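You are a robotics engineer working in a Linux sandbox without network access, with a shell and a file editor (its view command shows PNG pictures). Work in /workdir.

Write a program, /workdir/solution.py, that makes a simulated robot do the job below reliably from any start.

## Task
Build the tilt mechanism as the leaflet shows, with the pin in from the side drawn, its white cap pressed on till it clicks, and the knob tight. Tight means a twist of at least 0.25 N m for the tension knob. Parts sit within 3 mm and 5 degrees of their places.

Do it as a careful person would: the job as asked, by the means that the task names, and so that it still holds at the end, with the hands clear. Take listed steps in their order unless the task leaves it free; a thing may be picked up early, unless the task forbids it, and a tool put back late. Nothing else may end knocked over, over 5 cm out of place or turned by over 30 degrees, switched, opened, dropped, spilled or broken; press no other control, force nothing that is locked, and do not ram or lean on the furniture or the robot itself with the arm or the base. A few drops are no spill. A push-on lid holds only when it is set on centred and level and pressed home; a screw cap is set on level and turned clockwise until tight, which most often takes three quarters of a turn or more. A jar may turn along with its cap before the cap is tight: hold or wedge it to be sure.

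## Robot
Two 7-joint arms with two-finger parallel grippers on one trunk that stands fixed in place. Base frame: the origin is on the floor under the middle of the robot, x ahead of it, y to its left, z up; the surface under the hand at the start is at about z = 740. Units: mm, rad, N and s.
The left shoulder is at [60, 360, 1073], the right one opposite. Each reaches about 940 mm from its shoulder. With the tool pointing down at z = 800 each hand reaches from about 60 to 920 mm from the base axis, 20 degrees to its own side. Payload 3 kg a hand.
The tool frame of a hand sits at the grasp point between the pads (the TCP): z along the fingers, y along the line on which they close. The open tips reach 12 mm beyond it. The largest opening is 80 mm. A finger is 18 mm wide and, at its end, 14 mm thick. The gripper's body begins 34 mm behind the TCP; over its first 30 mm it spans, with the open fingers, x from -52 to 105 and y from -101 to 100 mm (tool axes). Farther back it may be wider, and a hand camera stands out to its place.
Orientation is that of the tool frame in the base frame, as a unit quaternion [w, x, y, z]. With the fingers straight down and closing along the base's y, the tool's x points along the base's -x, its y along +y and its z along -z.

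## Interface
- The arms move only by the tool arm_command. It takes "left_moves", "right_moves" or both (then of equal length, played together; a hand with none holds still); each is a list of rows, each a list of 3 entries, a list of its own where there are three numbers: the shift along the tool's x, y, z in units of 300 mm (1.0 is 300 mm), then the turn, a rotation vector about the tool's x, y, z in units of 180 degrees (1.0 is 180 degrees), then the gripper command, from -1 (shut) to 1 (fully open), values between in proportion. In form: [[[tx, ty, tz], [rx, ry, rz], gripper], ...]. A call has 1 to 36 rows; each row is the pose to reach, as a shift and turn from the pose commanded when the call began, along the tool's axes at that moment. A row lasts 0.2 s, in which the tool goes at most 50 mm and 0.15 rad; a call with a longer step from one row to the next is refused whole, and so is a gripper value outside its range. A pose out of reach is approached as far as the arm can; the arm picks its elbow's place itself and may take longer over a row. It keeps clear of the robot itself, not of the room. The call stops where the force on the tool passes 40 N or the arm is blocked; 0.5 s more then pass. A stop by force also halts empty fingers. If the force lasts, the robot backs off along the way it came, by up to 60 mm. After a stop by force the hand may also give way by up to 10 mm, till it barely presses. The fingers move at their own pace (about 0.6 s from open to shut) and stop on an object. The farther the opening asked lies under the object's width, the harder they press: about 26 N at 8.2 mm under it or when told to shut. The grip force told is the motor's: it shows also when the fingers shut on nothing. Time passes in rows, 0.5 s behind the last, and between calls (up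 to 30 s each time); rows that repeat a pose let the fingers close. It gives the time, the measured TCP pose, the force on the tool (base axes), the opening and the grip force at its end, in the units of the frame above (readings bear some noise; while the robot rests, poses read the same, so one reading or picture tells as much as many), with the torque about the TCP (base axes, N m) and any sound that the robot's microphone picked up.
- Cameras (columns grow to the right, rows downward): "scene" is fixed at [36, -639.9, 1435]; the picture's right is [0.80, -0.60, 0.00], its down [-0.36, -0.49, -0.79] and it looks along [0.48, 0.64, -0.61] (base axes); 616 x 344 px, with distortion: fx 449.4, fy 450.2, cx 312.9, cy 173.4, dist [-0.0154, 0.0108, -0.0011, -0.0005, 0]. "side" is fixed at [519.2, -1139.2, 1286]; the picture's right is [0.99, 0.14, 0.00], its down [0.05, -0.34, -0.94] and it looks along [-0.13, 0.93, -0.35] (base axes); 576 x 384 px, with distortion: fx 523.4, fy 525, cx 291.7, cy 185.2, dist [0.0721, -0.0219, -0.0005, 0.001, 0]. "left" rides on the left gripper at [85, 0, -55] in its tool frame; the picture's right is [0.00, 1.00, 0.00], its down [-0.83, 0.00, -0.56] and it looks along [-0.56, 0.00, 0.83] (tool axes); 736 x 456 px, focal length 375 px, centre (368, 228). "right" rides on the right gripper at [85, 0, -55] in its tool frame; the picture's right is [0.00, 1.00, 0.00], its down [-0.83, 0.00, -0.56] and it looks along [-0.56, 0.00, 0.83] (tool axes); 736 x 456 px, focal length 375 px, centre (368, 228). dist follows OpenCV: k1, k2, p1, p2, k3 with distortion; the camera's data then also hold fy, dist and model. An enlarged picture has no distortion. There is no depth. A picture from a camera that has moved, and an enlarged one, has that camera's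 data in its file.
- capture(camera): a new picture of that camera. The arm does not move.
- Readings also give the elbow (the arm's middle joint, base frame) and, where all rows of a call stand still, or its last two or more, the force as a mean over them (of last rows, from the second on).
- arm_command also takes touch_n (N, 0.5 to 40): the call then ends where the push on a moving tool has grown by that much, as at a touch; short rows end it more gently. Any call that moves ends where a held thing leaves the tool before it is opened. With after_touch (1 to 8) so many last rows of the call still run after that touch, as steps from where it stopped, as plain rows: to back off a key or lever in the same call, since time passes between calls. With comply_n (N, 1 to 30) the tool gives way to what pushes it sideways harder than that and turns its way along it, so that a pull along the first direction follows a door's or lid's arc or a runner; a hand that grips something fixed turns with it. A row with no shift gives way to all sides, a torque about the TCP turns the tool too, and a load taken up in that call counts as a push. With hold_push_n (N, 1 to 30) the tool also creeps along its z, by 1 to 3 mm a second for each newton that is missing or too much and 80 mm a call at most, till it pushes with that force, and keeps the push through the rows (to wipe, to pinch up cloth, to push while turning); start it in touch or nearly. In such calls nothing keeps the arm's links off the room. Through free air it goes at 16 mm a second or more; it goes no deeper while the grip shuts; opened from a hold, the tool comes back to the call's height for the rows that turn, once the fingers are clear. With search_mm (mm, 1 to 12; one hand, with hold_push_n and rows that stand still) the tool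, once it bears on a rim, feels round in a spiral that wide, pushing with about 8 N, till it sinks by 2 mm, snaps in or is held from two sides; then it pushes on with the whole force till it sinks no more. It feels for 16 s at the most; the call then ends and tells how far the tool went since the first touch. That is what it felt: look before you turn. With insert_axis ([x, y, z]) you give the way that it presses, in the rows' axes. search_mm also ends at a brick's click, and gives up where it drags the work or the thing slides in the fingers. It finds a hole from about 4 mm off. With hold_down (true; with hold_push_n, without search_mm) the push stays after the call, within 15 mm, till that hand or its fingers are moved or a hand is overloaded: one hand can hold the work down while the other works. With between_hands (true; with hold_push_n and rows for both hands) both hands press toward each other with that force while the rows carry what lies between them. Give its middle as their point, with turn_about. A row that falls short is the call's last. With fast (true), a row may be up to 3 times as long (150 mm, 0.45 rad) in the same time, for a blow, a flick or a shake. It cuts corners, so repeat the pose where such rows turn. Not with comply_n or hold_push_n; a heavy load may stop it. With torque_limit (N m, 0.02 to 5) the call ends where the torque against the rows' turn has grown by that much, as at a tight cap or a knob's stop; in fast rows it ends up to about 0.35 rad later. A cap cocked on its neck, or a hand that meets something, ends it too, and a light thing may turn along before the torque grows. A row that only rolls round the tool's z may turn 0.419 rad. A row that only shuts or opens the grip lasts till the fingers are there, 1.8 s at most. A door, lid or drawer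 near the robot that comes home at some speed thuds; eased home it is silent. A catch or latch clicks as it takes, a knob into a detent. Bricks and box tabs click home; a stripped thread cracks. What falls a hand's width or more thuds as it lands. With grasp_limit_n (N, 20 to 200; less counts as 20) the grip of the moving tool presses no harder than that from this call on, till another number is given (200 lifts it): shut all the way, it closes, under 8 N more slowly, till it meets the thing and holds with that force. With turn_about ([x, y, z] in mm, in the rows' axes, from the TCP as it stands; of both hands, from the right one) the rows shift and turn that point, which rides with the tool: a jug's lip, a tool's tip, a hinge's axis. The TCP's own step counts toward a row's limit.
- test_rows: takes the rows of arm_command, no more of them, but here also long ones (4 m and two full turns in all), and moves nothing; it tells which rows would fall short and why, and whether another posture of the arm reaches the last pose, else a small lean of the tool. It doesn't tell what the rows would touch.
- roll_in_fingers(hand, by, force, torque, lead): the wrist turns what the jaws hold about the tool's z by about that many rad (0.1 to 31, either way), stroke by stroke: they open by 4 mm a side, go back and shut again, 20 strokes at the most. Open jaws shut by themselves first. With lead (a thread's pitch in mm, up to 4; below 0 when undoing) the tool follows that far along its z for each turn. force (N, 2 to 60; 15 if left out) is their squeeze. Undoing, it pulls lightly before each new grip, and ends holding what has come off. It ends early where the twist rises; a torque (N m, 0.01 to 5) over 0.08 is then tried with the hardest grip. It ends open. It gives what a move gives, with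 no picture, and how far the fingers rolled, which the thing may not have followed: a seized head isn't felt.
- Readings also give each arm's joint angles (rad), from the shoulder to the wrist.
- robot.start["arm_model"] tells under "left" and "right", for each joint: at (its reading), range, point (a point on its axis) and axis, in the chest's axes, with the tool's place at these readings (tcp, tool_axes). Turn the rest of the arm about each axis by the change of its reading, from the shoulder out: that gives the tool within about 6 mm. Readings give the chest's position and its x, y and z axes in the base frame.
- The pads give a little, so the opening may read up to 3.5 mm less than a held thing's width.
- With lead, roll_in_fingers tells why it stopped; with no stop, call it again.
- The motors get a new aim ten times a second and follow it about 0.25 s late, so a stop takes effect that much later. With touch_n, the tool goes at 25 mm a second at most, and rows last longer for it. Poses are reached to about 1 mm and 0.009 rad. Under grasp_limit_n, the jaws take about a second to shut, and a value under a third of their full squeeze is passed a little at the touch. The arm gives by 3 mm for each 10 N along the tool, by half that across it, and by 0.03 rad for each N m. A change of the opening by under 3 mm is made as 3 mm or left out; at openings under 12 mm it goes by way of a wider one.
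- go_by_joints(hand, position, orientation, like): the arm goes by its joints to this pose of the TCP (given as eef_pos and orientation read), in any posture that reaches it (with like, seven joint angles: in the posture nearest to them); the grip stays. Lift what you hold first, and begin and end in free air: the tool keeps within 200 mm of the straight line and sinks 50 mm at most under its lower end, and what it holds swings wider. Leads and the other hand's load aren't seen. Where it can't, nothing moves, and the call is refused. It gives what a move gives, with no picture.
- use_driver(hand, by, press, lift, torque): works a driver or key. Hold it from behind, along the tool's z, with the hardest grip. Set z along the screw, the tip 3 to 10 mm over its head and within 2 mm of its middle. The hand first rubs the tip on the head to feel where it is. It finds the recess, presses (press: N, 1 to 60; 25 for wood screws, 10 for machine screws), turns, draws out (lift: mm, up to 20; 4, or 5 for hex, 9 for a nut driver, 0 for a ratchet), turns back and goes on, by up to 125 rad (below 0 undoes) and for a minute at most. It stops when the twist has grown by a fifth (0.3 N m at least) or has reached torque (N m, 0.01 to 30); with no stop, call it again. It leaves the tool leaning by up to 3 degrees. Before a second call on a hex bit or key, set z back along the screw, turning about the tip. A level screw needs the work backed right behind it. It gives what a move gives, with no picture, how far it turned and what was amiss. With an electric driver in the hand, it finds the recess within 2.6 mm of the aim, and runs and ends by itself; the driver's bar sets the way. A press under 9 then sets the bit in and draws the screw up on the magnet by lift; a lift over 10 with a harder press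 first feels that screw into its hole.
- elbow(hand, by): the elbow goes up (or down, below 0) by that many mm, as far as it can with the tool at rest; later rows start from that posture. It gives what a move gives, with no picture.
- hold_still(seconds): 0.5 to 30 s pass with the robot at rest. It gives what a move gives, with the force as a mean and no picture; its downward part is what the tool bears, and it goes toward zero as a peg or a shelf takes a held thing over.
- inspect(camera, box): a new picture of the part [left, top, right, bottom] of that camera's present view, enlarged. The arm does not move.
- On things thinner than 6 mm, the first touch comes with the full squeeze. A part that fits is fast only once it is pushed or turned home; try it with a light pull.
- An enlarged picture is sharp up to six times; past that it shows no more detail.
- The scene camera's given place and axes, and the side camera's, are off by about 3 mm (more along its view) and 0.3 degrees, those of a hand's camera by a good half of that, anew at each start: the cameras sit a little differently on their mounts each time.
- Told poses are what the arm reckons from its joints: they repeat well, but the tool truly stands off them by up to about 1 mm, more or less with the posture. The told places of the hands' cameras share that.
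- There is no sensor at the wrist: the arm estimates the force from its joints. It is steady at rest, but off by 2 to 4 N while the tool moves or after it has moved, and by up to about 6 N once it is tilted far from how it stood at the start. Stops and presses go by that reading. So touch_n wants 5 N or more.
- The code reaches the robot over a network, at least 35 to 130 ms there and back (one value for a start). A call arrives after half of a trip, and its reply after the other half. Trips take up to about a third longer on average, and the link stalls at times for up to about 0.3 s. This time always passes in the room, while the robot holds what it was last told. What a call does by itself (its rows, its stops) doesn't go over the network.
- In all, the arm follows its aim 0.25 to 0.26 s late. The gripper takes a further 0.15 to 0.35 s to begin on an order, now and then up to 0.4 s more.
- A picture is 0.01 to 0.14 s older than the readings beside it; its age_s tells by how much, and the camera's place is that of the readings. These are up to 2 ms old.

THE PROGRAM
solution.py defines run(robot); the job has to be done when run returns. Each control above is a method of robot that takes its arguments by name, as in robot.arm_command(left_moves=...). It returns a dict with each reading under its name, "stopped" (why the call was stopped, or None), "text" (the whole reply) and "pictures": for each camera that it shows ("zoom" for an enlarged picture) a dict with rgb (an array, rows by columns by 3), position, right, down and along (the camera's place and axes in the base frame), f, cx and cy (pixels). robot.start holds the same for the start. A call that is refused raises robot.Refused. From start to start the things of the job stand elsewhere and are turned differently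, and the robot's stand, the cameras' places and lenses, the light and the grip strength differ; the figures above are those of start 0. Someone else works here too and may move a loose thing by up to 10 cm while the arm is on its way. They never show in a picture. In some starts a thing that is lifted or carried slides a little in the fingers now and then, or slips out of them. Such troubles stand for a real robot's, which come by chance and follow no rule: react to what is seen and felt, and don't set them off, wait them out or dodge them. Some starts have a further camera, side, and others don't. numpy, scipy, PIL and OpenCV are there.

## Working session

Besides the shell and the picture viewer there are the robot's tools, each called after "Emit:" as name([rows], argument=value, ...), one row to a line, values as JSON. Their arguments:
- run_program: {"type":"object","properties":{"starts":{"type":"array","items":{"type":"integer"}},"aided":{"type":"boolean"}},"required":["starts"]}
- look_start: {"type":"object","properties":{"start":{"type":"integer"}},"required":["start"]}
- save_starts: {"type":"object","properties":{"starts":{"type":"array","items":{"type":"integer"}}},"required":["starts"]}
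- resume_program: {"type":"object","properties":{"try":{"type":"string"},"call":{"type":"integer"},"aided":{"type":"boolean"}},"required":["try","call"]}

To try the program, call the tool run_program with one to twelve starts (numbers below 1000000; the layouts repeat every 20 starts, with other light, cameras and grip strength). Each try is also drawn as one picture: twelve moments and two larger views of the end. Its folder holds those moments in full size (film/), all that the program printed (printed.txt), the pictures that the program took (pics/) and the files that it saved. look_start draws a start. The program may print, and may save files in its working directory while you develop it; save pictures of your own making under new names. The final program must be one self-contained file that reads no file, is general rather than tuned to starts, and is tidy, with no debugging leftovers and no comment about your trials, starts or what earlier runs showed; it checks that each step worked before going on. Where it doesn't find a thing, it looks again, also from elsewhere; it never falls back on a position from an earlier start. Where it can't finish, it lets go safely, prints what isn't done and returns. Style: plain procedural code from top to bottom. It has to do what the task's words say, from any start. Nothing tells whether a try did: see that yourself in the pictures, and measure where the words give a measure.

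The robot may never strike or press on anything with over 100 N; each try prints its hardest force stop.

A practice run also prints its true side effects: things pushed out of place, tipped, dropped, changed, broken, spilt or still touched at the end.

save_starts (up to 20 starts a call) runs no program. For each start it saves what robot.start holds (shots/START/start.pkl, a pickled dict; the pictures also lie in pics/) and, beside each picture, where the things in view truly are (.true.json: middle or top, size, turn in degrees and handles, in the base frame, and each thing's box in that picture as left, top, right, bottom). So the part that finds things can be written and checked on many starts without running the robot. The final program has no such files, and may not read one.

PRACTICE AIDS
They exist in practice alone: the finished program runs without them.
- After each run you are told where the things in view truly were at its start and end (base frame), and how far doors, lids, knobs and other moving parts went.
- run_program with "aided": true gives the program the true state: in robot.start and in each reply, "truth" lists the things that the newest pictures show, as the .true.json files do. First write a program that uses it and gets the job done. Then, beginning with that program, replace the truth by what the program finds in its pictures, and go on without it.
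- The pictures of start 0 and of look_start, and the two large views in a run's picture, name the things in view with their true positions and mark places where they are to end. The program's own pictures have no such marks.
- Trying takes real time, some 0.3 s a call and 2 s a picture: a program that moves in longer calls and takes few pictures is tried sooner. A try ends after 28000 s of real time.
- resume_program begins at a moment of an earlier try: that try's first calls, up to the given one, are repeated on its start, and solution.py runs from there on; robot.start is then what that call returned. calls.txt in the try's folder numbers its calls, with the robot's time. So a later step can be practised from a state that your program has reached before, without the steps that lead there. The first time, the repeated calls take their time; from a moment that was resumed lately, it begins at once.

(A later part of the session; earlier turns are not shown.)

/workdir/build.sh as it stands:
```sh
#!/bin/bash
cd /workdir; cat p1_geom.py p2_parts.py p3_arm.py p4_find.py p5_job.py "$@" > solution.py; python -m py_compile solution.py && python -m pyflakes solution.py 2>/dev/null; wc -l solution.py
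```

View /workdir/runs/044_start409/film.png

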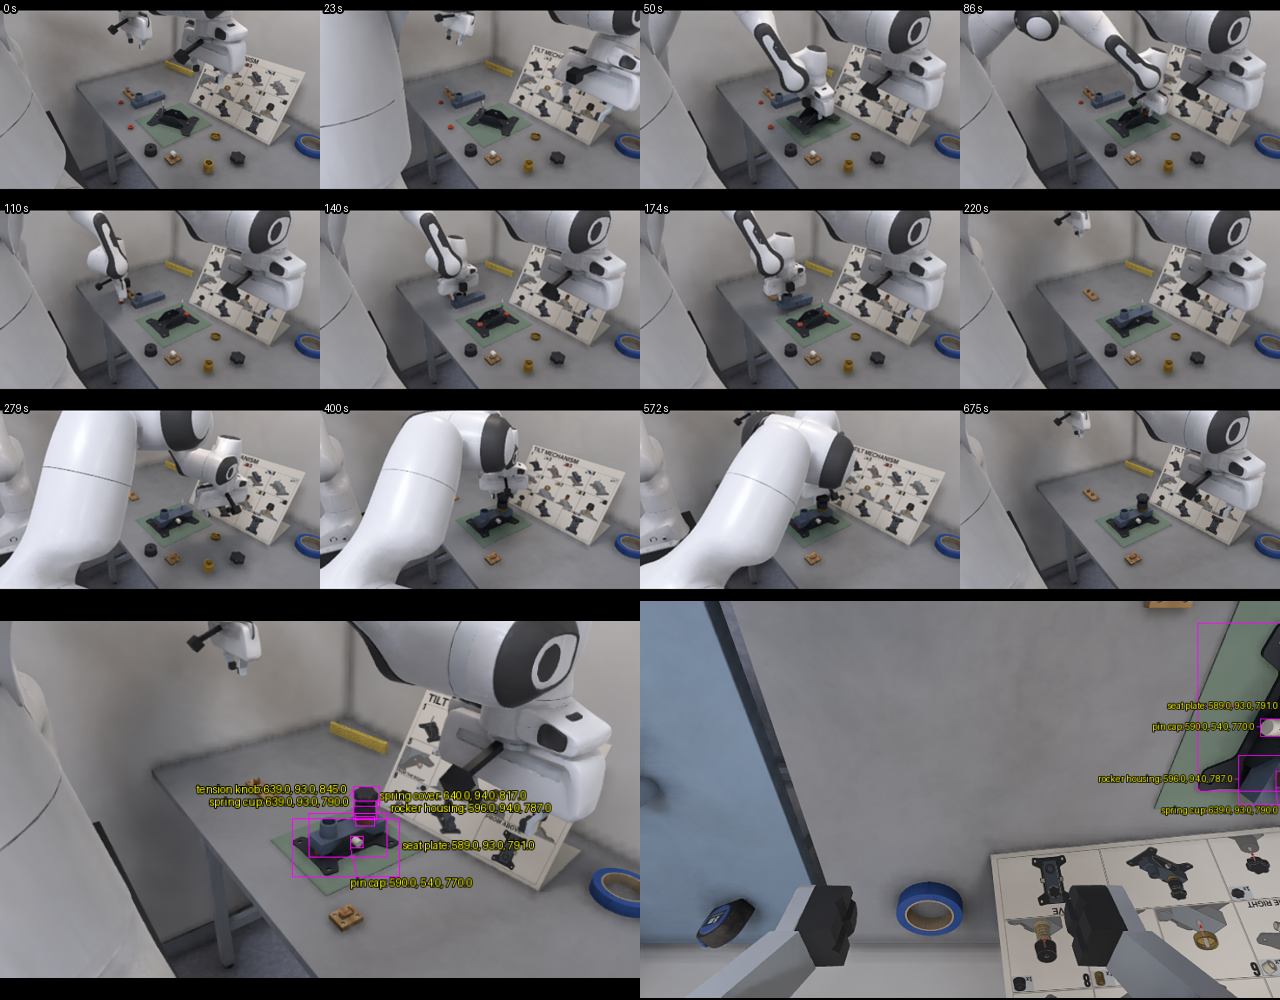

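```bash
cd /workdir && awk '{print $4}' runs/044_start407/calls.txt | sort | uniq -c; awk 'NF>4' runs/044_start407/calls.txt | head; cat runs/044_start407/printed.txt; echo; tail -130 runs/044_start407/calls.txt | awk '{printf "%s:%s:%s ", $1,$2,substr($4,1,4)}'; echo; echo; tail -130 runs/044_start409/calls.txt | awk '{printf "%s:%s:%s ", $1,$2,substr($4,1,4)}'
```

```text
    218 arm_command
     21 capture
      4 go_by_joints
     43 hold_still
     97 inspect
      3 roll_in_fingers
the cover: the cover is not under the hand
The tilt mechanism is built.

257:317.8:arm_ 258:320.7:arm_ 259:321.9:arm_ 260:323.1:arm_ 261:323.3:insp 262:323.6:insp 263:325.8:arm_ 264:325.9:insp 265:326.1:capt 266:327.8:arm_ 267:331.5:arm_ 268:331.6:insp 269:333.2:arm_ 270:334.6:arm_ 271:335.6:arm_ 272:336.8:arm_ 273:338.1:arm_ 274:339.7:arm_ 275:342.1:arm_ 276:342.2:capt 277:342.8:insp 278:343.1:capt 279:345.4:arm_ 280:348.3:arm_ 281:348.4:insp 282:348.6:capt 283:350.8:arm_ 284:354.5:arm_ 285:354.6:insp 286:356.5:arm_ 287:357.7:arm_ 288:359.1:arm_ 289:359.9:arm_ 290:362.1:arm_ 291:362.2:insp 292:362.5:insp 293:363.6:arm_ 294:365.8:arm_ 295:367.5:arm_ 296:368.7:arm_ 297:368.8:insp 298:369.1:insp 299:372.6:arm_ 300:375.4:arm_ 301:375.5:insp 302:375.8:capt 303:377.6:arm_ 304:381.2:arm_ 305:381.3:insp 306:383.1:arm_ 307:384.4:arm_ 308:385.8:arm_ 309:386.6:arm_ 310:389.6:arm_ 311:389.7:insp 312:390.0:insp 313:391.1:arm_ 314:391.9:arm_ 315:392.8:arm_ 316:422.5:roll 317:423.6:arm_ 318:423.7:insp 319:424.0:insp 320:426.5:arm_ 321:427.4:arm_ 322:496.4:roll 323:497.5:arm_ 324:497.6:insp 325:497.9:insp 326:499.0:arm_ 327:552.6:roll 328:553.7:arm_ 329:553.8:insp 330:554.0:insp 331:557.7:arm_ 332:559.0:arm_ 333:560.1:hold 334:561.2:hold 335:562.3:hold 336:563.8:arm_ 337:565.2:arm_ 338:566.7:arm_ 339:568.6:arm_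 340:569.7:hold 341:570.8:hold 342:571.9:hold 343:573.0:hold 344:574.2:hold 345:575.3:hold 346:576.4:hold 347:577.5:hold 348:578.7:hold 349:579.8:hold 350:581.8:arm_ 351:582.9:hold 352:584.0:hold 353:585.2:hold 354:586.3:hold 355:587.4:hold 356:588.5:hold 357:589.7:hold 358:590.8:hold 359:591.9:hold 360:593.0:hold 361:595.0:arm_ 362:596.1:hold 363:597.2:hold 364:598.3:hold 365:599.4:hold 366:600.6:hold 367:601.7:hold 368:602.8:hold 369:603.9:hold 370:605.0:hold 371:606.2:hold 372:608.0:arm_ 373:609.1:hold 374:610.2:hold 375:611.4:hold 376:612.5:hold 377:613.6:hold 378:614.7:hold 379:615.8:hold 380:617.0:hold 381:618.1:hold 382:619.2:hold 383:621.1:arm_ 384:622.2:arm_ 385:623.1:arm_ 386:625.9:arm_ 

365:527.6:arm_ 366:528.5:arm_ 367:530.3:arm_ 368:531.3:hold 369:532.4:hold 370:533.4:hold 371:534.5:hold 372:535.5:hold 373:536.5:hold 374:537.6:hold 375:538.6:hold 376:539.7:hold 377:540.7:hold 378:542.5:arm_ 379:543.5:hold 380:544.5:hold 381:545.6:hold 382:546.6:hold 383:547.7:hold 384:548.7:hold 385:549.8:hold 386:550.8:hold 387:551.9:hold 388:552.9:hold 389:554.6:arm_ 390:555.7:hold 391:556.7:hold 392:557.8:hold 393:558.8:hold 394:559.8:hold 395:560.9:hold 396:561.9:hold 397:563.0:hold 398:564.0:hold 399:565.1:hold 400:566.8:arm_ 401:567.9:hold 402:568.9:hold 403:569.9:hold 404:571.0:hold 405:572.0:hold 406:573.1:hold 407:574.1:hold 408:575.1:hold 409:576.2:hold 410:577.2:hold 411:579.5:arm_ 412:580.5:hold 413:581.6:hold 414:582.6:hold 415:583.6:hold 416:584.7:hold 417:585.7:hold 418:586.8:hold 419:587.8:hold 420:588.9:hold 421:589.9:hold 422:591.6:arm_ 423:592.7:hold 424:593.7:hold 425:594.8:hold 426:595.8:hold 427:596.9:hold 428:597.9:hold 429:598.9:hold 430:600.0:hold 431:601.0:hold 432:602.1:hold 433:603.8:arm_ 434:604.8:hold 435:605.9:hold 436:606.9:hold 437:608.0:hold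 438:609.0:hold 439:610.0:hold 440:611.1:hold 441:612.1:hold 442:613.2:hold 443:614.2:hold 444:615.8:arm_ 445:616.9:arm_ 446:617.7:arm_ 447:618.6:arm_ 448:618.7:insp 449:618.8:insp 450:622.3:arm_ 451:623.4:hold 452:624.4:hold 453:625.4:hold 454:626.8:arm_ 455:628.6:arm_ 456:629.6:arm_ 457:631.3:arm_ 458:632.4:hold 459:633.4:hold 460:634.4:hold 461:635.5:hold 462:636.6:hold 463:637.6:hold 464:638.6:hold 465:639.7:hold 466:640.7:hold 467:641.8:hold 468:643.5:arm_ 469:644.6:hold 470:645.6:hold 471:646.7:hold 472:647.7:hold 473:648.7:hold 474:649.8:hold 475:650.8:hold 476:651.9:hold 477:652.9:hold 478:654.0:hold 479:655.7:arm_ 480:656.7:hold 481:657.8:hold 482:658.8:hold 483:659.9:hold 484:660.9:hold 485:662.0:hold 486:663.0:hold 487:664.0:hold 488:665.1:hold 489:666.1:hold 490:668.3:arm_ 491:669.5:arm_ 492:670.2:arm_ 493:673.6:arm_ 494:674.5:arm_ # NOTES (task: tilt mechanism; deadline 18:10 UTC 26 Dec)
```

```bash
cd /workdir && for d in runs/044_*; do echo -n "$d holds $(grep -c hold_still $d/calls.txt) rolls $(grep -c roll_in $d/calls.txt); "; done; echo; grep -l "hold_push_n" runs/03[0-9]_*/log.txt runs/04*/log.txt | while read f; do echo -n "$(echo $f | cut -d/ -f2):$(grep -c hold_push_n $f) "; done; echo; grep -H "passed\|force on the tool\|stopped" runs/03[0-3]_*/log.txt | grep -v "twist at the wrist\|touch" | cut -c1-330 | head -20
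```

```text
runs/044_start400 holds 43 rolls 3; runs/044_start401 holds 53 rolls 3; runs/044_start402 holds 13 rolls 3; runs/044_start403 holds 33 rolls 3; runs/044_start404 holds 53 rolls 3; runs/044_start405 holds 43 rolls 3; runs/044_start406 holds 53 rolls 3; runs/044_start407 holds 43 rolls 3; runs/044_start408 holds 23 rolls 3; runs/044_start409 holds 106 rolls 3; runs/044_start410 holds 53 rolls 3; runs/044_start411 holds 33 rolls 3; 
030_start301:4 030_start303:10 030_start304:11 030_start305:10 030_start307:15 030_start308:12 030_start309:19 030_start310:9 030_start311:10 030_start312:11 031_start41:4 031_start44:4 031_start45:6 031_start49:7 032_start313:4 032_start314:4 032_start315:4 032_start316:4 032_start317:3 032_start318:2 032_start319:4 032_start320:3 032_start322:4 032_start326:7 032_start333:7 032_start334:5 033_start314:4 033_start340:5 033_start341:4 033_start342:5 033_start343:5 033_start345:3 033_start346:6 033_start348:2 033_start352:4 033_start357:4 
runs/030_start307/log.txt:      [382 t=623] r 6 [672.6  93.9 853.4] yaw 53 F [ 0.4  4.9 -4.1] Mz -0.19 o 45.2 g 43.9 q [ 0.51  0.95  0.19 -0.2 ] Ey -198 {'hold_push_n': 22} stops so far: 1, the hardest at 40 N | stopped in row 6 (right hand): the force on the tool passed its limit at 40 N (the readings are from after the stop); 
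runs/030_start307/log.txt:      [462 t=715] r hold_still [680.   96.  853.6] yaw 65 F [-3.7  0.2 -2.9] Mz 0.0 o 45.5 g 44.8 q [ 0.49  0.98  0.22 -0.4 ] Ey -198  stops so far: 2, the hardest at 40 N | stopped (right hand): the force on the tool passed its limit at 40 N (the readings are from after the stop); the commanded pose is
runs/030_start309/log.txt:      [512 t=717] r 6 [644.7  93.9 833.8] yaw 54 F [-1.   1.4  1.4] Mz 0.05 o 43.8 g 23.6 q [ 0.51  0.89  0.2  -0.18] Ey -201 {'hold_push_n': 22} stops so far: 1, the hardest at 40 N | stopped in row 6 (right hand): the force on the tool passed its limit at 40 N (the readings are from after the stop); t
runs/030_start309/log.txt:!!!!! SETBACK the right hand was stopped: stopped in row 3 (right hand): the force on the tool changed by as much as was asked; the commanded pose now lies on the row's line, as far along as the tool got
runs/030_start311/log.txt:      [64 t=67] l 1 [568.6  36.  796. ] yaw -1 F [-1.7  1.3 -0.8] Mz 0.01 o 0.4 g 0.1 q [ 0.56  0.64 -0.01  0.44] Ey 225  stopped in row 1 (left hand): the held thing left the tool; the commanded pose is now the measured one
runs/030_start311/log.txt:      [80 t=87] l 13 [477.5 110.2 804. ] yaw -70 F [-2.1  0.1 -1.8] Mz 0.06 o 1.1 g 0.1 q [ 0.37  0.35  0.15 -0.58] Ey 281  stopped in row 9 (left hand): the held thing left the tool; the commanded pose is now the measured one
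runs/030_start311/log.txt:      [322 t=386] r 13 [508.9 -93.5 795.6] yaw 65 F [-0.2 -0.3 -0.2] Mz -0.02 o 36.1 g 0.1 q [ 0.39  0.44  0.13 -0.52] Ey -271  stopped in row 7 (right hand): the held thing left the tool; the commanded pose is now the measured one
runs/031_start44/log.txt:      [258 t=301] r 4 [596.8 -98.5 792.9] yaw 74 F [ 0.3  0.5 -0.3] Mz 0.01 o 16.2 g 0.0 q [ 0.53  0.59 -0.08 -0.89] Ey -241  stopped in row 1 (right hand): the held thing left the tool; the commanded pose is now the measured one
runs/031_start44/log.txt:      [284 t=340] r 11 [599.8 -84.8 793.2] yaw 75 F [0.5 0.6 1.1] Mz 0.04 o 18.8 g 0.1 q [ 0.35  0.61  0.12 -0.75] Ey -265  stopped in row 1 (right hand): the held thing left the tool; the commanded pose is now the measured one
runs/031_start45/log.txt:      [40 t=37] l 2 [674.6  40.6 776.4] yaw -173 F [-2.1  3.1  0.1] Mz 0.08 o 59.9 g 16.7 q [ 0.06  0.94  0.5  -2.21] Ey 303 {'grasp_limit_n': 20} stops so far: 1, the hardest at 40 N | stopped in row 2 (left hand): the force on the tool passed its limit at 40 N (the readings are from after the stop); th
runs/031_start45/log.txt:!!!!! SETBACK the left hand was stopped: stopped in row 4 (left hand): the force on the tool changed by as much as was asked; the commanded pose now lies on the row's line, as far along as the tool got
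runs/031_start45/log.txt:      [150 t=184] l 12 [503.2 163.8 812.5] yaw -75 F [-1.5 -1.3  0.8] Mz 0.02 o 0.0 g 30.4 q [ 0.78  0.52 -0.23 -0.5 ] Ey 215  stops so far: 1, the hardest at 40 N | stopped in row 8 (left hand): the held thing left the tool; the commanded pose is now the measured one
runs/032_start313/log.txt:      [42 t=35] l 2 [580.4 -38.4 775.7] yaw -84 F [-4.9  5.1  5.4] Mz 0.35 o 60.0 g 36.9 q [ 0.36  0.79  0.31 -0.59] Ey 238 {'grasp_limit_n': 200} stops so far: 1, the hardest at 40 N | stopped in row 2 (left hand): the force on the tool passed its limit at 40 N (the readings are from after the stop); t
runs/032_start313/log.txt:      [43 t=36] l 1 [582.  -37.2 777.5] yaw -84 F [ 3.6 -0.7 -1.3] Mz 0.17 o 60.0 g 36.8 q [ 0.35  0.79  0.32 -0.6 ] Ey 239  stops so far: 2, the hardest at 40 N | stopped in row 1 (left hand): the force on the tool passed its limit at 40 N (the readings are from after the stop); the commanded pose is n
runs/032_start313/log.txt:!!!!! SETBACK the left hand was stopped: stopped in row 1 (left hand): the force on the tool passed its limit at 40 N (the readings are from after the stop); the commanded pose is now the measured one
runs/032_start314/log.txt:      [150 t=178] l 11 [595.2 364.8 775.1] yaw -90 F [1.6 0.7 0.5] Mz -0.05 o 16.1 g 20.9 q [-0.45  0.57  0.38 -1.94] Ey 434  stops so far: 1, the hardest at 40 N | stopped in row 4 (left hand): the force on the tool passed its limit at 40 N (the readings are from after the stop); the commanded pose is 
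runs/032_start314/log.txt:!!!!! SETBACK the left hand was stopped on its way: stopped in row 4 (left hand): the force on the tool passed its limit at 40 N (the readings are from after the stop); the commanded pose is now the measured one
runs/032_start314/log.txt:      [153 t=181] l 10 [595.3 364.  774.9] yaw -89 F [-0.7  0.3  1.5] Mz -0.13 o 16.1 g 21.2 q [-0.45  0.56  0.38 -1.92] Ey 434  stops so far: 2, the hardest at 49 N | stopped in row 3 (left hand): the force on the tool passed its limit at 49 N (the readings are from after the stop); the commanded pose 
runs/032_start314/log.txt:!!!!! SETBACK the left hand was stopped on its way: stopped in row 3 (left hand): the force on the tool passed its limit at 49 N (the readings are from after the stop); the commanded pose is now the measured one
runs/032_start314/log.txt:      [156 t=184] l 10 [595.4 363.7 774.9] yaw -88 F [-0.5  0.6  1.7] Mz -0.14 o 16.1 g 21.1 q [-0.43  0.56  0.37 -1.9 ] Ey 431  stops so far: 3, the hardest at 49 N | stopped in row 3 (left hand): the force on the tool passed its limit at 40 N (the readings are from after the stop); the commanded pose 
```

```bash
cd /workdir && cp solution.py final_044.py && ./build.sh debug.py && cat stress.py | head -120
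```

```text
1862 solution.py


# ================= development only: repeated drops, "name*count[*maxshare]"
_left = {w.split("*")[0]: [int(w.split("*")[1]), float((w.split("*") + [1])[2]), float((w.split("*") + [0, 0])[3])] for w in _lines[0].split() if "*" in w}
_src, _open, _fetch, _attempt2 = {}, {}, fetch, attempt
_rng = np.random.default_rng()


def fetch(name, target, grips=None, hands=SIDE):
    hand = _fetch(name, target, grips, hands)
    if name in _open:
        log("##### RECOVERED", name, "in %.0f s" % (state.reading["time_s"] - _open.pop(name)))
    if name in _left and _left[name][0] and not any(j[0] == name for j in _todo):
        _left[name][0] -= 1
        held = state.held[hand]
        if name in _src:
            src = _src[name]
            back = src @ inv(held.pose) if name in CRADLES else shifted(tool(hand), (src - tool(hand) @ held.pose)[:3, 3])
            back = shifted(back, (0, 0, 20))
            if posture(hand, back) is not None and length(wrist(hand, back)[0] - SHOULDER[hand]) < 700 and length((back - rest_pose(OTHER[hand]))[:2, 3]) > 230:
                approach(hand, back)
        _src.setdefault(name, held.source)
        _todo.append([name, "mid", round(_rng.uniform(_left[name][2], _left[name][1]), 2)])
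        _open[name] = state.reading["time_s"]
    return hand


_call3 = call


def call(control, **arguments):
    if _open and state.reading["time_s"] - min(_open.values()) > 420:
        log("##### GAVE UP")
        raise SystemExit
    return _call3(control, **arguments)


def attempt(what, step, *a):
    while True:
        dropped = []

        def guarded(*a):
            try:
                step(*a)
            except Setback as why:
                if "practice" not in str(why):
                    raise
                dropped.append(1)
                clear_hands()
        ok = _attempt2(what, guarded, *a)
        if ok and not dropped:
            for name in list(_open):
                log("##### RECOVERED", name, "in %.0f s (seated)" % (state.reading["time_s"] - _open.pop(name)))
        if not (ok and dropped):
            return ok
```

Emit:
run_program(starts=[407,409], aided=true)

```text
start 407: the program ran to its end; ended at 590 s after 367 calls; force stops 0; side effects: none; picture: runs/045_start407/film.png
truly, at the start (base frame, mm): seat plate middle [707.0, 149.0, 791.0], turned 75.0 degrees; rubber stop middle [704.0, 441.0, 745.0], turned -51.0 degrees; rubber stop middle [487.0, 124.0, 745.0], turned -116.0 degrees; rocker housing middle [543.0, 406.0, 770.0], turned 32.0 degrees; pivot pin middle [644.0, 452.0, 770.0], turned 0.0 degrees; spring cup middle [630.0, -291.0, 745.0], turned -117.0 degrees; tilt spring middle [568.0, -117.0, 760.0], turned -108.0 degrees; spring cover middle [774.0, -59.0, 753.0], turned -67.0 degrees; pin cap middle [557.0, -40.0, 769.0], turned 180.0 degrees; tension knob middle [677.0, -128.0, 754.0], turned 69.0 degrees
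truly, at the end (base frame, mm): seat plate middle [624.0, 93.0, 791.0], turned -90.0 degrees; rubber stop middle [558.0, 94.0, 752.0], turned -94.0 degrees; rubber stop middle [703.0, 92.0, 752.0], turned -85.0 degrees; rocker housing middle [630.0, 93.0, 787.0], turned -91.0 degrees; pivot pin middle [624.0, 95.0, 770.0], turned 0.0 degrees; spring cup middle [674.0, 93.0, 790.0], turned -103.0 degrees; tilt spring middle [673.0, 93.0, 808.0], turned -123.0 degrees; spring cover middle [674.0, 94.0, 817.0], turned -53.0 degrees; pin cap middle [623.0, 54.0, 770.0], turned 180.0 degrees; tension knob middle [674.0, 93.0, 845.0], turned -135.0 degrees
The tilt mechanism is built.

start 409: the program ran to its end; ended at 620 s after 433 calls; force stops 1, the hardest at 40 N; side effects: none; picture: runs/045_start409/film.png
truly, at the start (base frame, mm): seat plate middle [592.0, 93.0, 791.0], turned 30.0 degrees; rubber stop middle [471.0, 365.0, 745.0], turned -12.0 degrees; rubber stop middle [417.0, 161.0, 745.0], turned 126.0 degrees; rocker housing middle [591.0, 300.0, 770.0], turned -90.0 degrees; pivot pin middle [545.0, 402.0, 770.0], turned 0.0 degrees; spring cup middle [669.0, -88.0, 745.0], turned 128.0 degrees; tilt spring middle [524.0, -196.0, 760.0], turned 26.0 degrees; spring cover middle [409.0, -13.0, 753.0], turned -124.0 degrees; pin cap middle [457.0, -90.0, 769.0], turned 180.0 degrees; tension knob middle [638.0, -225.0, 754.0], turned 118.0 degrees
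truly, at the end (base frame, mm): seat plate middle [588.0, 92.0, 791.0], turned -90.0 degrees; rubber stop middle [522.0, 93.0, 752.0], turned -72.0 degrees; rubber stop middle [667.0, 91.0, 752.0], turned -175.0 degrees; rocker housing middle [594.0, 93.0, 787.0], turned -91.0 degrees; pivot pin middle [588.0, 94.0, 770.0], turned 0.0 degrees; spring cup middle [638.0, 92.0, 790.0], turned 128.0 degrees; tilt spring middle [638.0, 91.0, 808.0], turned 20.0 degrees; spring cover middle [637.0, 92.0, 817.0], turned -125.0 degrees; pin cap middle [588.0, 53.0, 770.0], turned 180.0 degrees; tension knob middle [638.0, 92.0, 845.0], turned -142.0 degrees
The tilt mechanism is built.
```

```bash
cd /workdir && grep -n "passed its limit" runs/045_start409/log.txt | cut -c1-300; sed -n '/===== the knob/,$p' runs/045_start409/log.txt | grep -v "hold_still" | tail -36 | cut -c1-220;  sed -n '/===== the knob/,$p' runs/045_start409/log.txt | grep "hold_still\|hold_push" | sed -E 's/.*(hold_still| 6 ).*Mz (\S+) o.*/\1 \2/' | awk '{if($1=="6") printf "\n| "; printf "%s ", $2}'
```

```text
396:      [372 t=549] r 6 [638.4  94.  834.4] yaw 68 F [ 1.   1.8 -1. ] Mz 0.24 o 42.8 g 18.4 q [ 0.48  0.89  0.24 -0.41] Ey -205 {'hold_push_n': 22} stops so far: 1, the hardest at 40 N | stopped in row 4 (right hand): the force on the tool passed its limit at 40 N (the readings are from after the 
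      [303 t=421] r 14 [637.9  91.9 857.2] yaw 23 F [ 1.6  0.7 -1. ] Mz 0.02 o 68.5 g 0.1 q [0.61 0.82 0.07 0.3 ] Ey -190 {'touch_n': 12} 
      [304 t=424] r 11 [638.2  91.6 857.1] yaw 102 F [ 2.9 -0.2  0.1] Mz 0.01 o 68.5 g 0.2 q [ 0.42  0.85  0.32 -0.98] Ey -218 {'touch_n': 12} 
      [305 t=473] r roll_in_fingers [638.   91.6 855.1] yaw -8 F [ 2.1  1.9 -1.9] Mz 0.14 o 68.5 g 0.0 q [0.66 0.83 0.01 0.82] Ey -183 {'by': 14.93837030552579, 'force': 20, 'torque': 0.35, 'lead': 1.25} fingers rolled: 
      [306 t=474] r 2 [638.   91.6 855.2] yaw -8 F [ 2.   1.9 -1.8] Mz 0.15 o 68.5 g 0.1 q [0.66 0.83 0.01 0.82] Ey -183 {'grasp_limit_n': 200} 
   see 096 r plate 0.91   at [587.45  91.95 743.61] yaw -0.2 moved [-0.46 -0.37  0.53  0.03  0.22 -0.15]  
   see 097 r knob 0.75 0.75/293 0.29/298 0.29/292  at [637.76  91.7  830.84] yaw -8.5 moved [-0.16  0.75 -0.79  0.18  0.14 -0.07] [50.31 -0.07 87.24  0.19  0.12 -8.27] 
      [309 t=478] r 14 [638.3  91.2 854.8] yaw 91 F [ 1.6  0.2 -1. ] Mz 0.05 o 68.5 g 0.0 q [ 0.42  0.86  0.32 -0.77] Ey -218 {'touch_n': 12} 
      [310 t=479] r 3 [637.1  91.7 854.4] yaw 112 F [ 1.2  2.7 -2.9] Mz 0.06 o 68.5 g 0.1 q [ 0.38  0.87  0.38 -1.1 ] Ey -223 {'touch_n': 12} 
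      [314 t=484] r 2 [637.2  91.9 854.7] yaw 111 F [ 1.4  2.8 -3.1] Mz 0.04 o 50.4 g 0.0 q [ 0.38  0.87  0.38 -1.1 ] Ey -223 {'grasp_limit_n': 200} 
      [315 t=486] r 2 [637.3  91.9 854.7] yaw 111 F [ 3.3  3.8 -3.2] Mz -0.16 o 45.6 g 20.0 q [ 0.38  0.87  0.38 -1.1 ] Ey -223 {'grasp_limit_n': 20} 
      [316 t=486] r 2 [637.3  91.9 854.7] yaw 111 F [ 0.8  2.9 -3.2] Mz 0.1 o 45.6 g 20.4 q [ 0.38  0.87  0.38 -1.1 ] Ey -223 {'grasp_limit_n': 200} 
      [317 t=488] r 6 [637.3  92.8 849.9] yaw 103 F [-10.1  -4.6  21.6] Mz 0.5 o 46.0 g 19.7 q [ 0.4   0.88  0.36 -0.97] Ey -220 {'hold_push_n': 22} 
      [328 t=500] r 6 [637.6  93.  847.9] yaw 95 F [-7.5 -3.8 19.6] Mz 0.53 o 46.0 g 20.0 q [ 0.42  0.87  0.33 -0.83] Ey -217 {'hold_push_n': 22} 
      [339 t=512] r 6 [637.6  93.6 844.6] yaw 87 F [-3.  -1.7 20. ] Mz 0.79 o 46.4 g 20.1 q [ 0.44  0.88  0.3  -0.7 ] Ey -213 {'hold_push_n': 22} 
      [350 t=525] r 6 [638.1  93.9 841.1] yaw 78 F [-2.6 -0.9 18.8] Mz 0.75 o 47.5 g 19.5 q [ 0.46  0.88  0.28 -0.56] Ey -209 {'hold_push_n': 22} 
      [361 t=537] r 6 [638.4  94.5 837.6] yaw 70 F [-3.5  0.  20.5] Mz 0.87 o 48.5 g 20.3 q [ 0.48  0.88  0.25 -0.43] Ey -206 {'hold_push_n': 22} 
      [372 t=549] r 6 [638.4  94.  834.4] yaw 68 F [ 1.   1.8 -1. ] Mz 0.24 o 42.8 g 18.4 q [ 0.48  0.89  0.24 -0.41] Ey -205 {'hold_push_n': 22} stops so far: 1, the hardest at 40 N | stopped in row 4 (right hand): the 
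      [383 t=561] r 6 [640.2  96.6 827.3] yaw 60 F [ 0.8  1.4 14.4] Mz 0.27 o 45.4 g 20.3 q [ 0.51  0.9   0.21 -0.27] Ey -200 {'hold_push_n': 22} stops so far: 1, the hardest at 40 N
      [394 t=574] r 2 [640.2  96.6 827.3] yaw 60 F [ 1.9  1.2 -0.6] Mz 0.22 o 68.2 g 0.0 q [ 0.51  0.9   0.21 -0.27] Ey -200 {'grasp_limit_n': 200} stops so far: 1, the hardest at 40 N
      [395 t=575] r 3 [640.5  93.9 911. ] yaw 60 F [ 0.8  0.5 -3. ] Mz -0.02 o 68.2 g 0.0 q [ 0.49  0.77  0.24 -0.28] Ey -212  stops so far: 1, the hardest at 40 N
      [396 t=576] r 1 [639.1  97.5 921.9] yaw 59 F [1.5 0.  0.1] Mz -0.1 o 68.2 g 0.1 q [ 0.5   0.76  0.23 -0.27] Ey -212  stops so far: 1, the hardest at 40 N
      [397 t=576] r 2 [639.1  97.4 922.1] yaw 59 F [ 1.4 -0.1  0.2] Mz -0.09 o 68.2 g 0.2 q [ 0.5   0.76  0.23 -0.27] Ey -212 {'grasp_limit_n': 200} stops so far: 1, the hardest at 40 N
   see 098 r plate 0.85   at [587.68  92.38 743.24] yaw -0.3 moved [ 0.23  0.43 -0.37 -0.03 -0.01 -0.09]  
   see 099 r knob 0.77 0.77/370 0.77/370 0.25/366  at [637.78  92.2  830.73] yaw 19.5 moved [-0.24  0.13  0.25 -0.4  -0.09 28.09] [50.1   0.09 87.49 -0.19  0.01 19.82] 
      [400 t=580] r 11 [637.6  92.8 854.5] yaw 139 F [ 1.4  0.8 -0.7] Mz 0.27 o 68.2 g 0.1 q [ 0.34  0.89  0.45 -1.55] Ey -229 {'touch_n': 12} stops so far: 1, the hardest at 40 N
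      [404 t=585] r 2 [637.6  92.7 854.3] yaw 139 F [ 1.9  0.6 -0.5] Mz 0.26 o 50.4 g 0.1 q [ 0.34  0.89  0.45 -1.55] Ey -229 {'grasp_limit_n': 200} stops so far: 1, the hardest at 40 N
      [405 t=586] r 2 [637.2  92.3 854.2] yaw 139 F [ 1.6  0.5 -0.4] Mz 0.34 o 45.6 g 20.2 q [ 0.34  0.89  0.45 -1.55] Ey -229 {'grasp_limit_n': 20} stops so far: 1, the hardest at 40 N
      [406 t=588] r 2 [637.2  92.3 854.2] yaw 139 F [ 3.4  3.3 -0.4] Mz 0.26 o 45.6 g 20.1 q [ 0.34  0.89  0.45 -1.55] Ey -229 {'grasp_limit_n': 200} stops so far: 1, the hardest at 40 N
      [407 t=589] r 6 [638.1  91.6 853.1] yaw 132 F [-3.2 -5.8 19.3] Mz 0.83 o 46.2 g 19.7 q [ 0.35  0.89  0.43 -1.45] Ey -227 {'hold_push_n': 22} stops so far: 1, the hardest at 40 N
      [418 t=602] r 6 [638.6  91.2 853. ] yaw 124 F [-2.2 -5.6 21. ] Mz 0.92 o 46.8 g 20.0 q [ 0.37  0.89  0.4  -1.31] Ey -224 {'hold_push_n': 22} stops so far: 1, the hardest at 40 N
      [429 t=614] r 2 [638.5  91.3 850.1] yaw 123 F [ 1.4  0.3 -1.3] Mz 0.24 o 68.0 g 0.0 q [ 0.37  0.88  0.39 -1.29] Ey -224 {'grasp_limit_n': 200} stops so far: 1, the hardest at 40 N
      [430 t=614] r 2 [638.   92.1 910.9] yaw 122 F [ 2.   0.1 -0.8] Mz 0.09 o 68.0 g 0.0 q [ 0.36  0.79  0.42 -1.29] Ey -231  stops so far: 1, the hardest at 40 N
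      [431 t=615] r 1 [638.5  92.  922.9] yaw 123 F [ 0.9 -0.2 -1. ] Mz -0.07 o 68.0 g 0.1 q [ 0.36  0.78  0.43 -1.31] Ey -232  stops so far: 1, the hardest at 40 N
===== leaving after call 431
      [432 t=618] r 14 [ 557.3 -222.7 1002.1] yaw 22 F [ 0.7  2.5 -2.5] Mz -0.01 o 68.0 g 0.1 q [ 0.11 -0.01  0.15 -0.11] Ey -338  stops so far: 1, the hardest at 40 N
      [433 t=620] r 3 [ 539.8 -289.  1049.9] yaw -0 F [-0.6 -0.4 -1.2] Mz 0.21 o 68.0 g 0.1 q [ 0.04 -0.16  0.1   0.13] Ey -351  stops so far: 1, the hardest at 40 N
0.04 0.04 0.04 
| 0.5 0.41 0.35 0.33 0.32 0.3 0.31 0.3 0.3 0.31 0.3 
| 0.53 0.44 0.41 0.37 0.33 0.29 0.32 0.3 0.32 0.3 0.3 
| 0.79 0.65 0.61 0.57 0.49 0.47 0.44 0.44 0.42 0.43 0.43 
| 0.75 0.61 0.58 0.52 0.48 0.46 0.45 0.42 0.44 0.43 0.42 
| 0.87 0.7 0.61 0.55 0.54 0.51 0.51 0.48 0.48 0.47 0.46 
| 0.24 0.22 0.24 0.23 0.23 0.23 0.25 0.24 0.23 0.23 0.24 
| 0.27 0.27 0.26 0.28 0.26 0.26 0.28 0.26 0.24 0.26 0.26 0.26 0.27 0.28 
| 0.83 0.44 0.38 0.39 0.29 0.35 0.54 0.78 0.75 0.67 0.57 
| 0.92 0.98 1.0 0.92 0.69 0.67 0.57 0.58 0.58 0.56 0.54 
```

```bash
cd /workdir && cat > t40.py <<'E'
import re,glob
for f in sorted(glob.glob('runs/03[1-3]_*/log.txt')+glob.glob('runs/045*/log.txt')):
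    L=open(f).read().split('\n')
    out=[];prev=None;g=None
    for i,l in enumerate(L):
        m=re.search(r'\] [lr] (\S+) \[\s*(\S+)\s+(\S+)\s+(\S+?)\s*\] yaw (\S+) .*Mz (\S+) o (\S+) g (\S+)',l)
        if not m: continue
        if 'hold_push_n' in l:
            hs=[float(re.search(r'Mz (\S+)',x).group(1)) for x in L[i+1:i+11] if 'hold_still' in x]
            out.append('%.0f(%.2f/%.2f)'%(z0-float(m.group(4)),sorted(hs)[-2]-un,min(hs)-un) if len(hs)>2 else '?'); g=m.group(8)
        elif m.group(1)=='hold_still':
            if prev!='hold_still' and 'hold_push_n' not in L[i-1]: un=float(m.group(6)); z0=float(m.group(4)); out.append('|')
        prev=m.group(1)
    if g: print(f.split('/')[1],'g',g,' '.join(out))
E
python t40.py
```

```text
031_start41 g 40.8 | 0(0.38/-0.04) 1(0.55/-0.04) 1(0.72/-0.13) 2(0.93/-0.17)
031_start44 g 42.7 | 0(0.30/-0.18) 1(0.43/-0.41) 1(0.47/-0.04) 1(0.78/0.08)
031_start45 g 39.2 | 0(0.42/-0.16) 1(0.28/-0.35) 2(0.56/-0.64) 2(0.36/-0.68) 2(0.92/-0.61) 2(1.02/-0.64)
031_start49 g 26.8 | 0(0.37/-0.08) 0(0.40/-0.31) 1(0.47/-0.31) 1(0.67/-0.09) 1(0.59/-0.03) 0(0.53/-0.12) 0(1.06/-0.02)
032_start313 g 36.1 | 0(0.10/-0.16) 1(0.37/0.18) 1(0.59/-0.22) 2(0.65/-0.37)
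032_start314 g 21.1 | 1(0.15/0.06) 1(0.54/-0.08) 2(0.39/-0.21) 2(0.73/-0.04)
032_start315 g 37.4 | 0(0.39/-0.24) 1(0.55/-0.03) 1(0.55/0.05) 2(0.70/0.03)
032_start316 g 39.3 | 0(0.28/0.00) 1(0.55/-0.28) 2(0.57/-0.21) 2(0.73/-0.28)
032_start317 g 35.6 | 0(0.16/-0.12) 1(0.48/-0.36) 2(0.65/-0.77)
032_start318 g 33.7 | 0(0.28/-0.01) 2(0.67/-0.43)
032_start319 g 38.9 | -0(0.31/-0.16) 0(0.45/-0.30) 1(0.60/0.45) 1(0.81/-0.75)
032_start320 g 34.0 | 0(0.29/-0.05) 0(0.33/-0.13) 1(0.60/-0.67)
032_start322 g 22.4 | 1(0.32/0.18) 2(0.38/-0.18) 2(0.43/-0.14) 2(0.68/-0.04)
032_start326 g 36.3 | 0(0.26/-0.07) 0(0.13/-0.20) 1(0.17/-0.17) 1(0.54/-0.11) 2(0.56/-0.46) 2(0.46/-0.18) 2(0.92/-0.34)
032_start333 g 33.7 | 0(0.18/-0.32) 1(0.20/-0.10) 1(0.34/-0.53) 2(0.42/-0.14) 1(0.53/-0.78) 1(-0.06/-0.70) 1(0.84/-0.55)
032_start334 g 25.1 | 0(0.13/0.03) 1(0.44/-0.24) 1(0.19/-0.13) 1(0.50/-0.16) 1(0.78/-0.11)
033_start314 g 20.7 | 1(0.29/0.19) 1(0.57/-0.01) 1(0.52/0.04) 2(0.70/0.13)
033_start340 g 21.4 | 1(0.20/0.13) 1(0.26/0.00) 2(0.49/-0.06) 2(0.47/-0.25) 2(0.61/-0.24)
033_start341 g 27.9 | 0(0.38/-0.30) 1(0.58/-0.12) 1(0.48/-0.15) 1(0.70/-0.19)
033_start342 g 34.3 | -0(0.05/-0.19) 1(0.14/-0.39) 2(0.50/-0.44) 2(0.34/-0.34) 1(0.66/-0.15)
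033_start343 g 28.0 | 0(0.28/-0.07) 1(0.27/0.02) 1(0.37/-0.26) 1(0.38/-0.26) 2(0.68/-0.04)
033_start345 g 35.5 | 0(0.20/-0.01) 1(0.54/-0.19) 2(0.66/-0.37)
033_start346 g 41.9 | 0(0.33/-0.15) 0(0.24/-0.29) 1(0.44/0.05) 2(0.49/-0.17) 2(0.59/-0.35) 2(0.68/-0.38)
033_start348 g 40.5 | 0(0.58/-0.34) 1(0.80/-0.63)
033_start352 g 28.0 | 0(0.36/-0.02) 1(0.38/0.24) 2(0.57/-0.10) 2(0.73/-0.19)
033_start357 g 41.9 | 0(0.31/-0.18) 1(0.27/-0.46) 2(0.59/-0.52) 2(0.73/-0.50)
045_start407 g 32.4 | 0(0.32/-0.19) 1(0.47/-0.21) 2(0.59/-0.41) 2(0.74/-0.72)
045_start409 g 20.0 | 5(0.31/0.26) 7(0.37/0.25) 10(0.57/0.38) 14(0.54/0.38) 17(0.57/0.42) 20(0.20/0.18) 28(0.24/0.20) | 1(0.49/0.03) 1(0.72/0.28)
```

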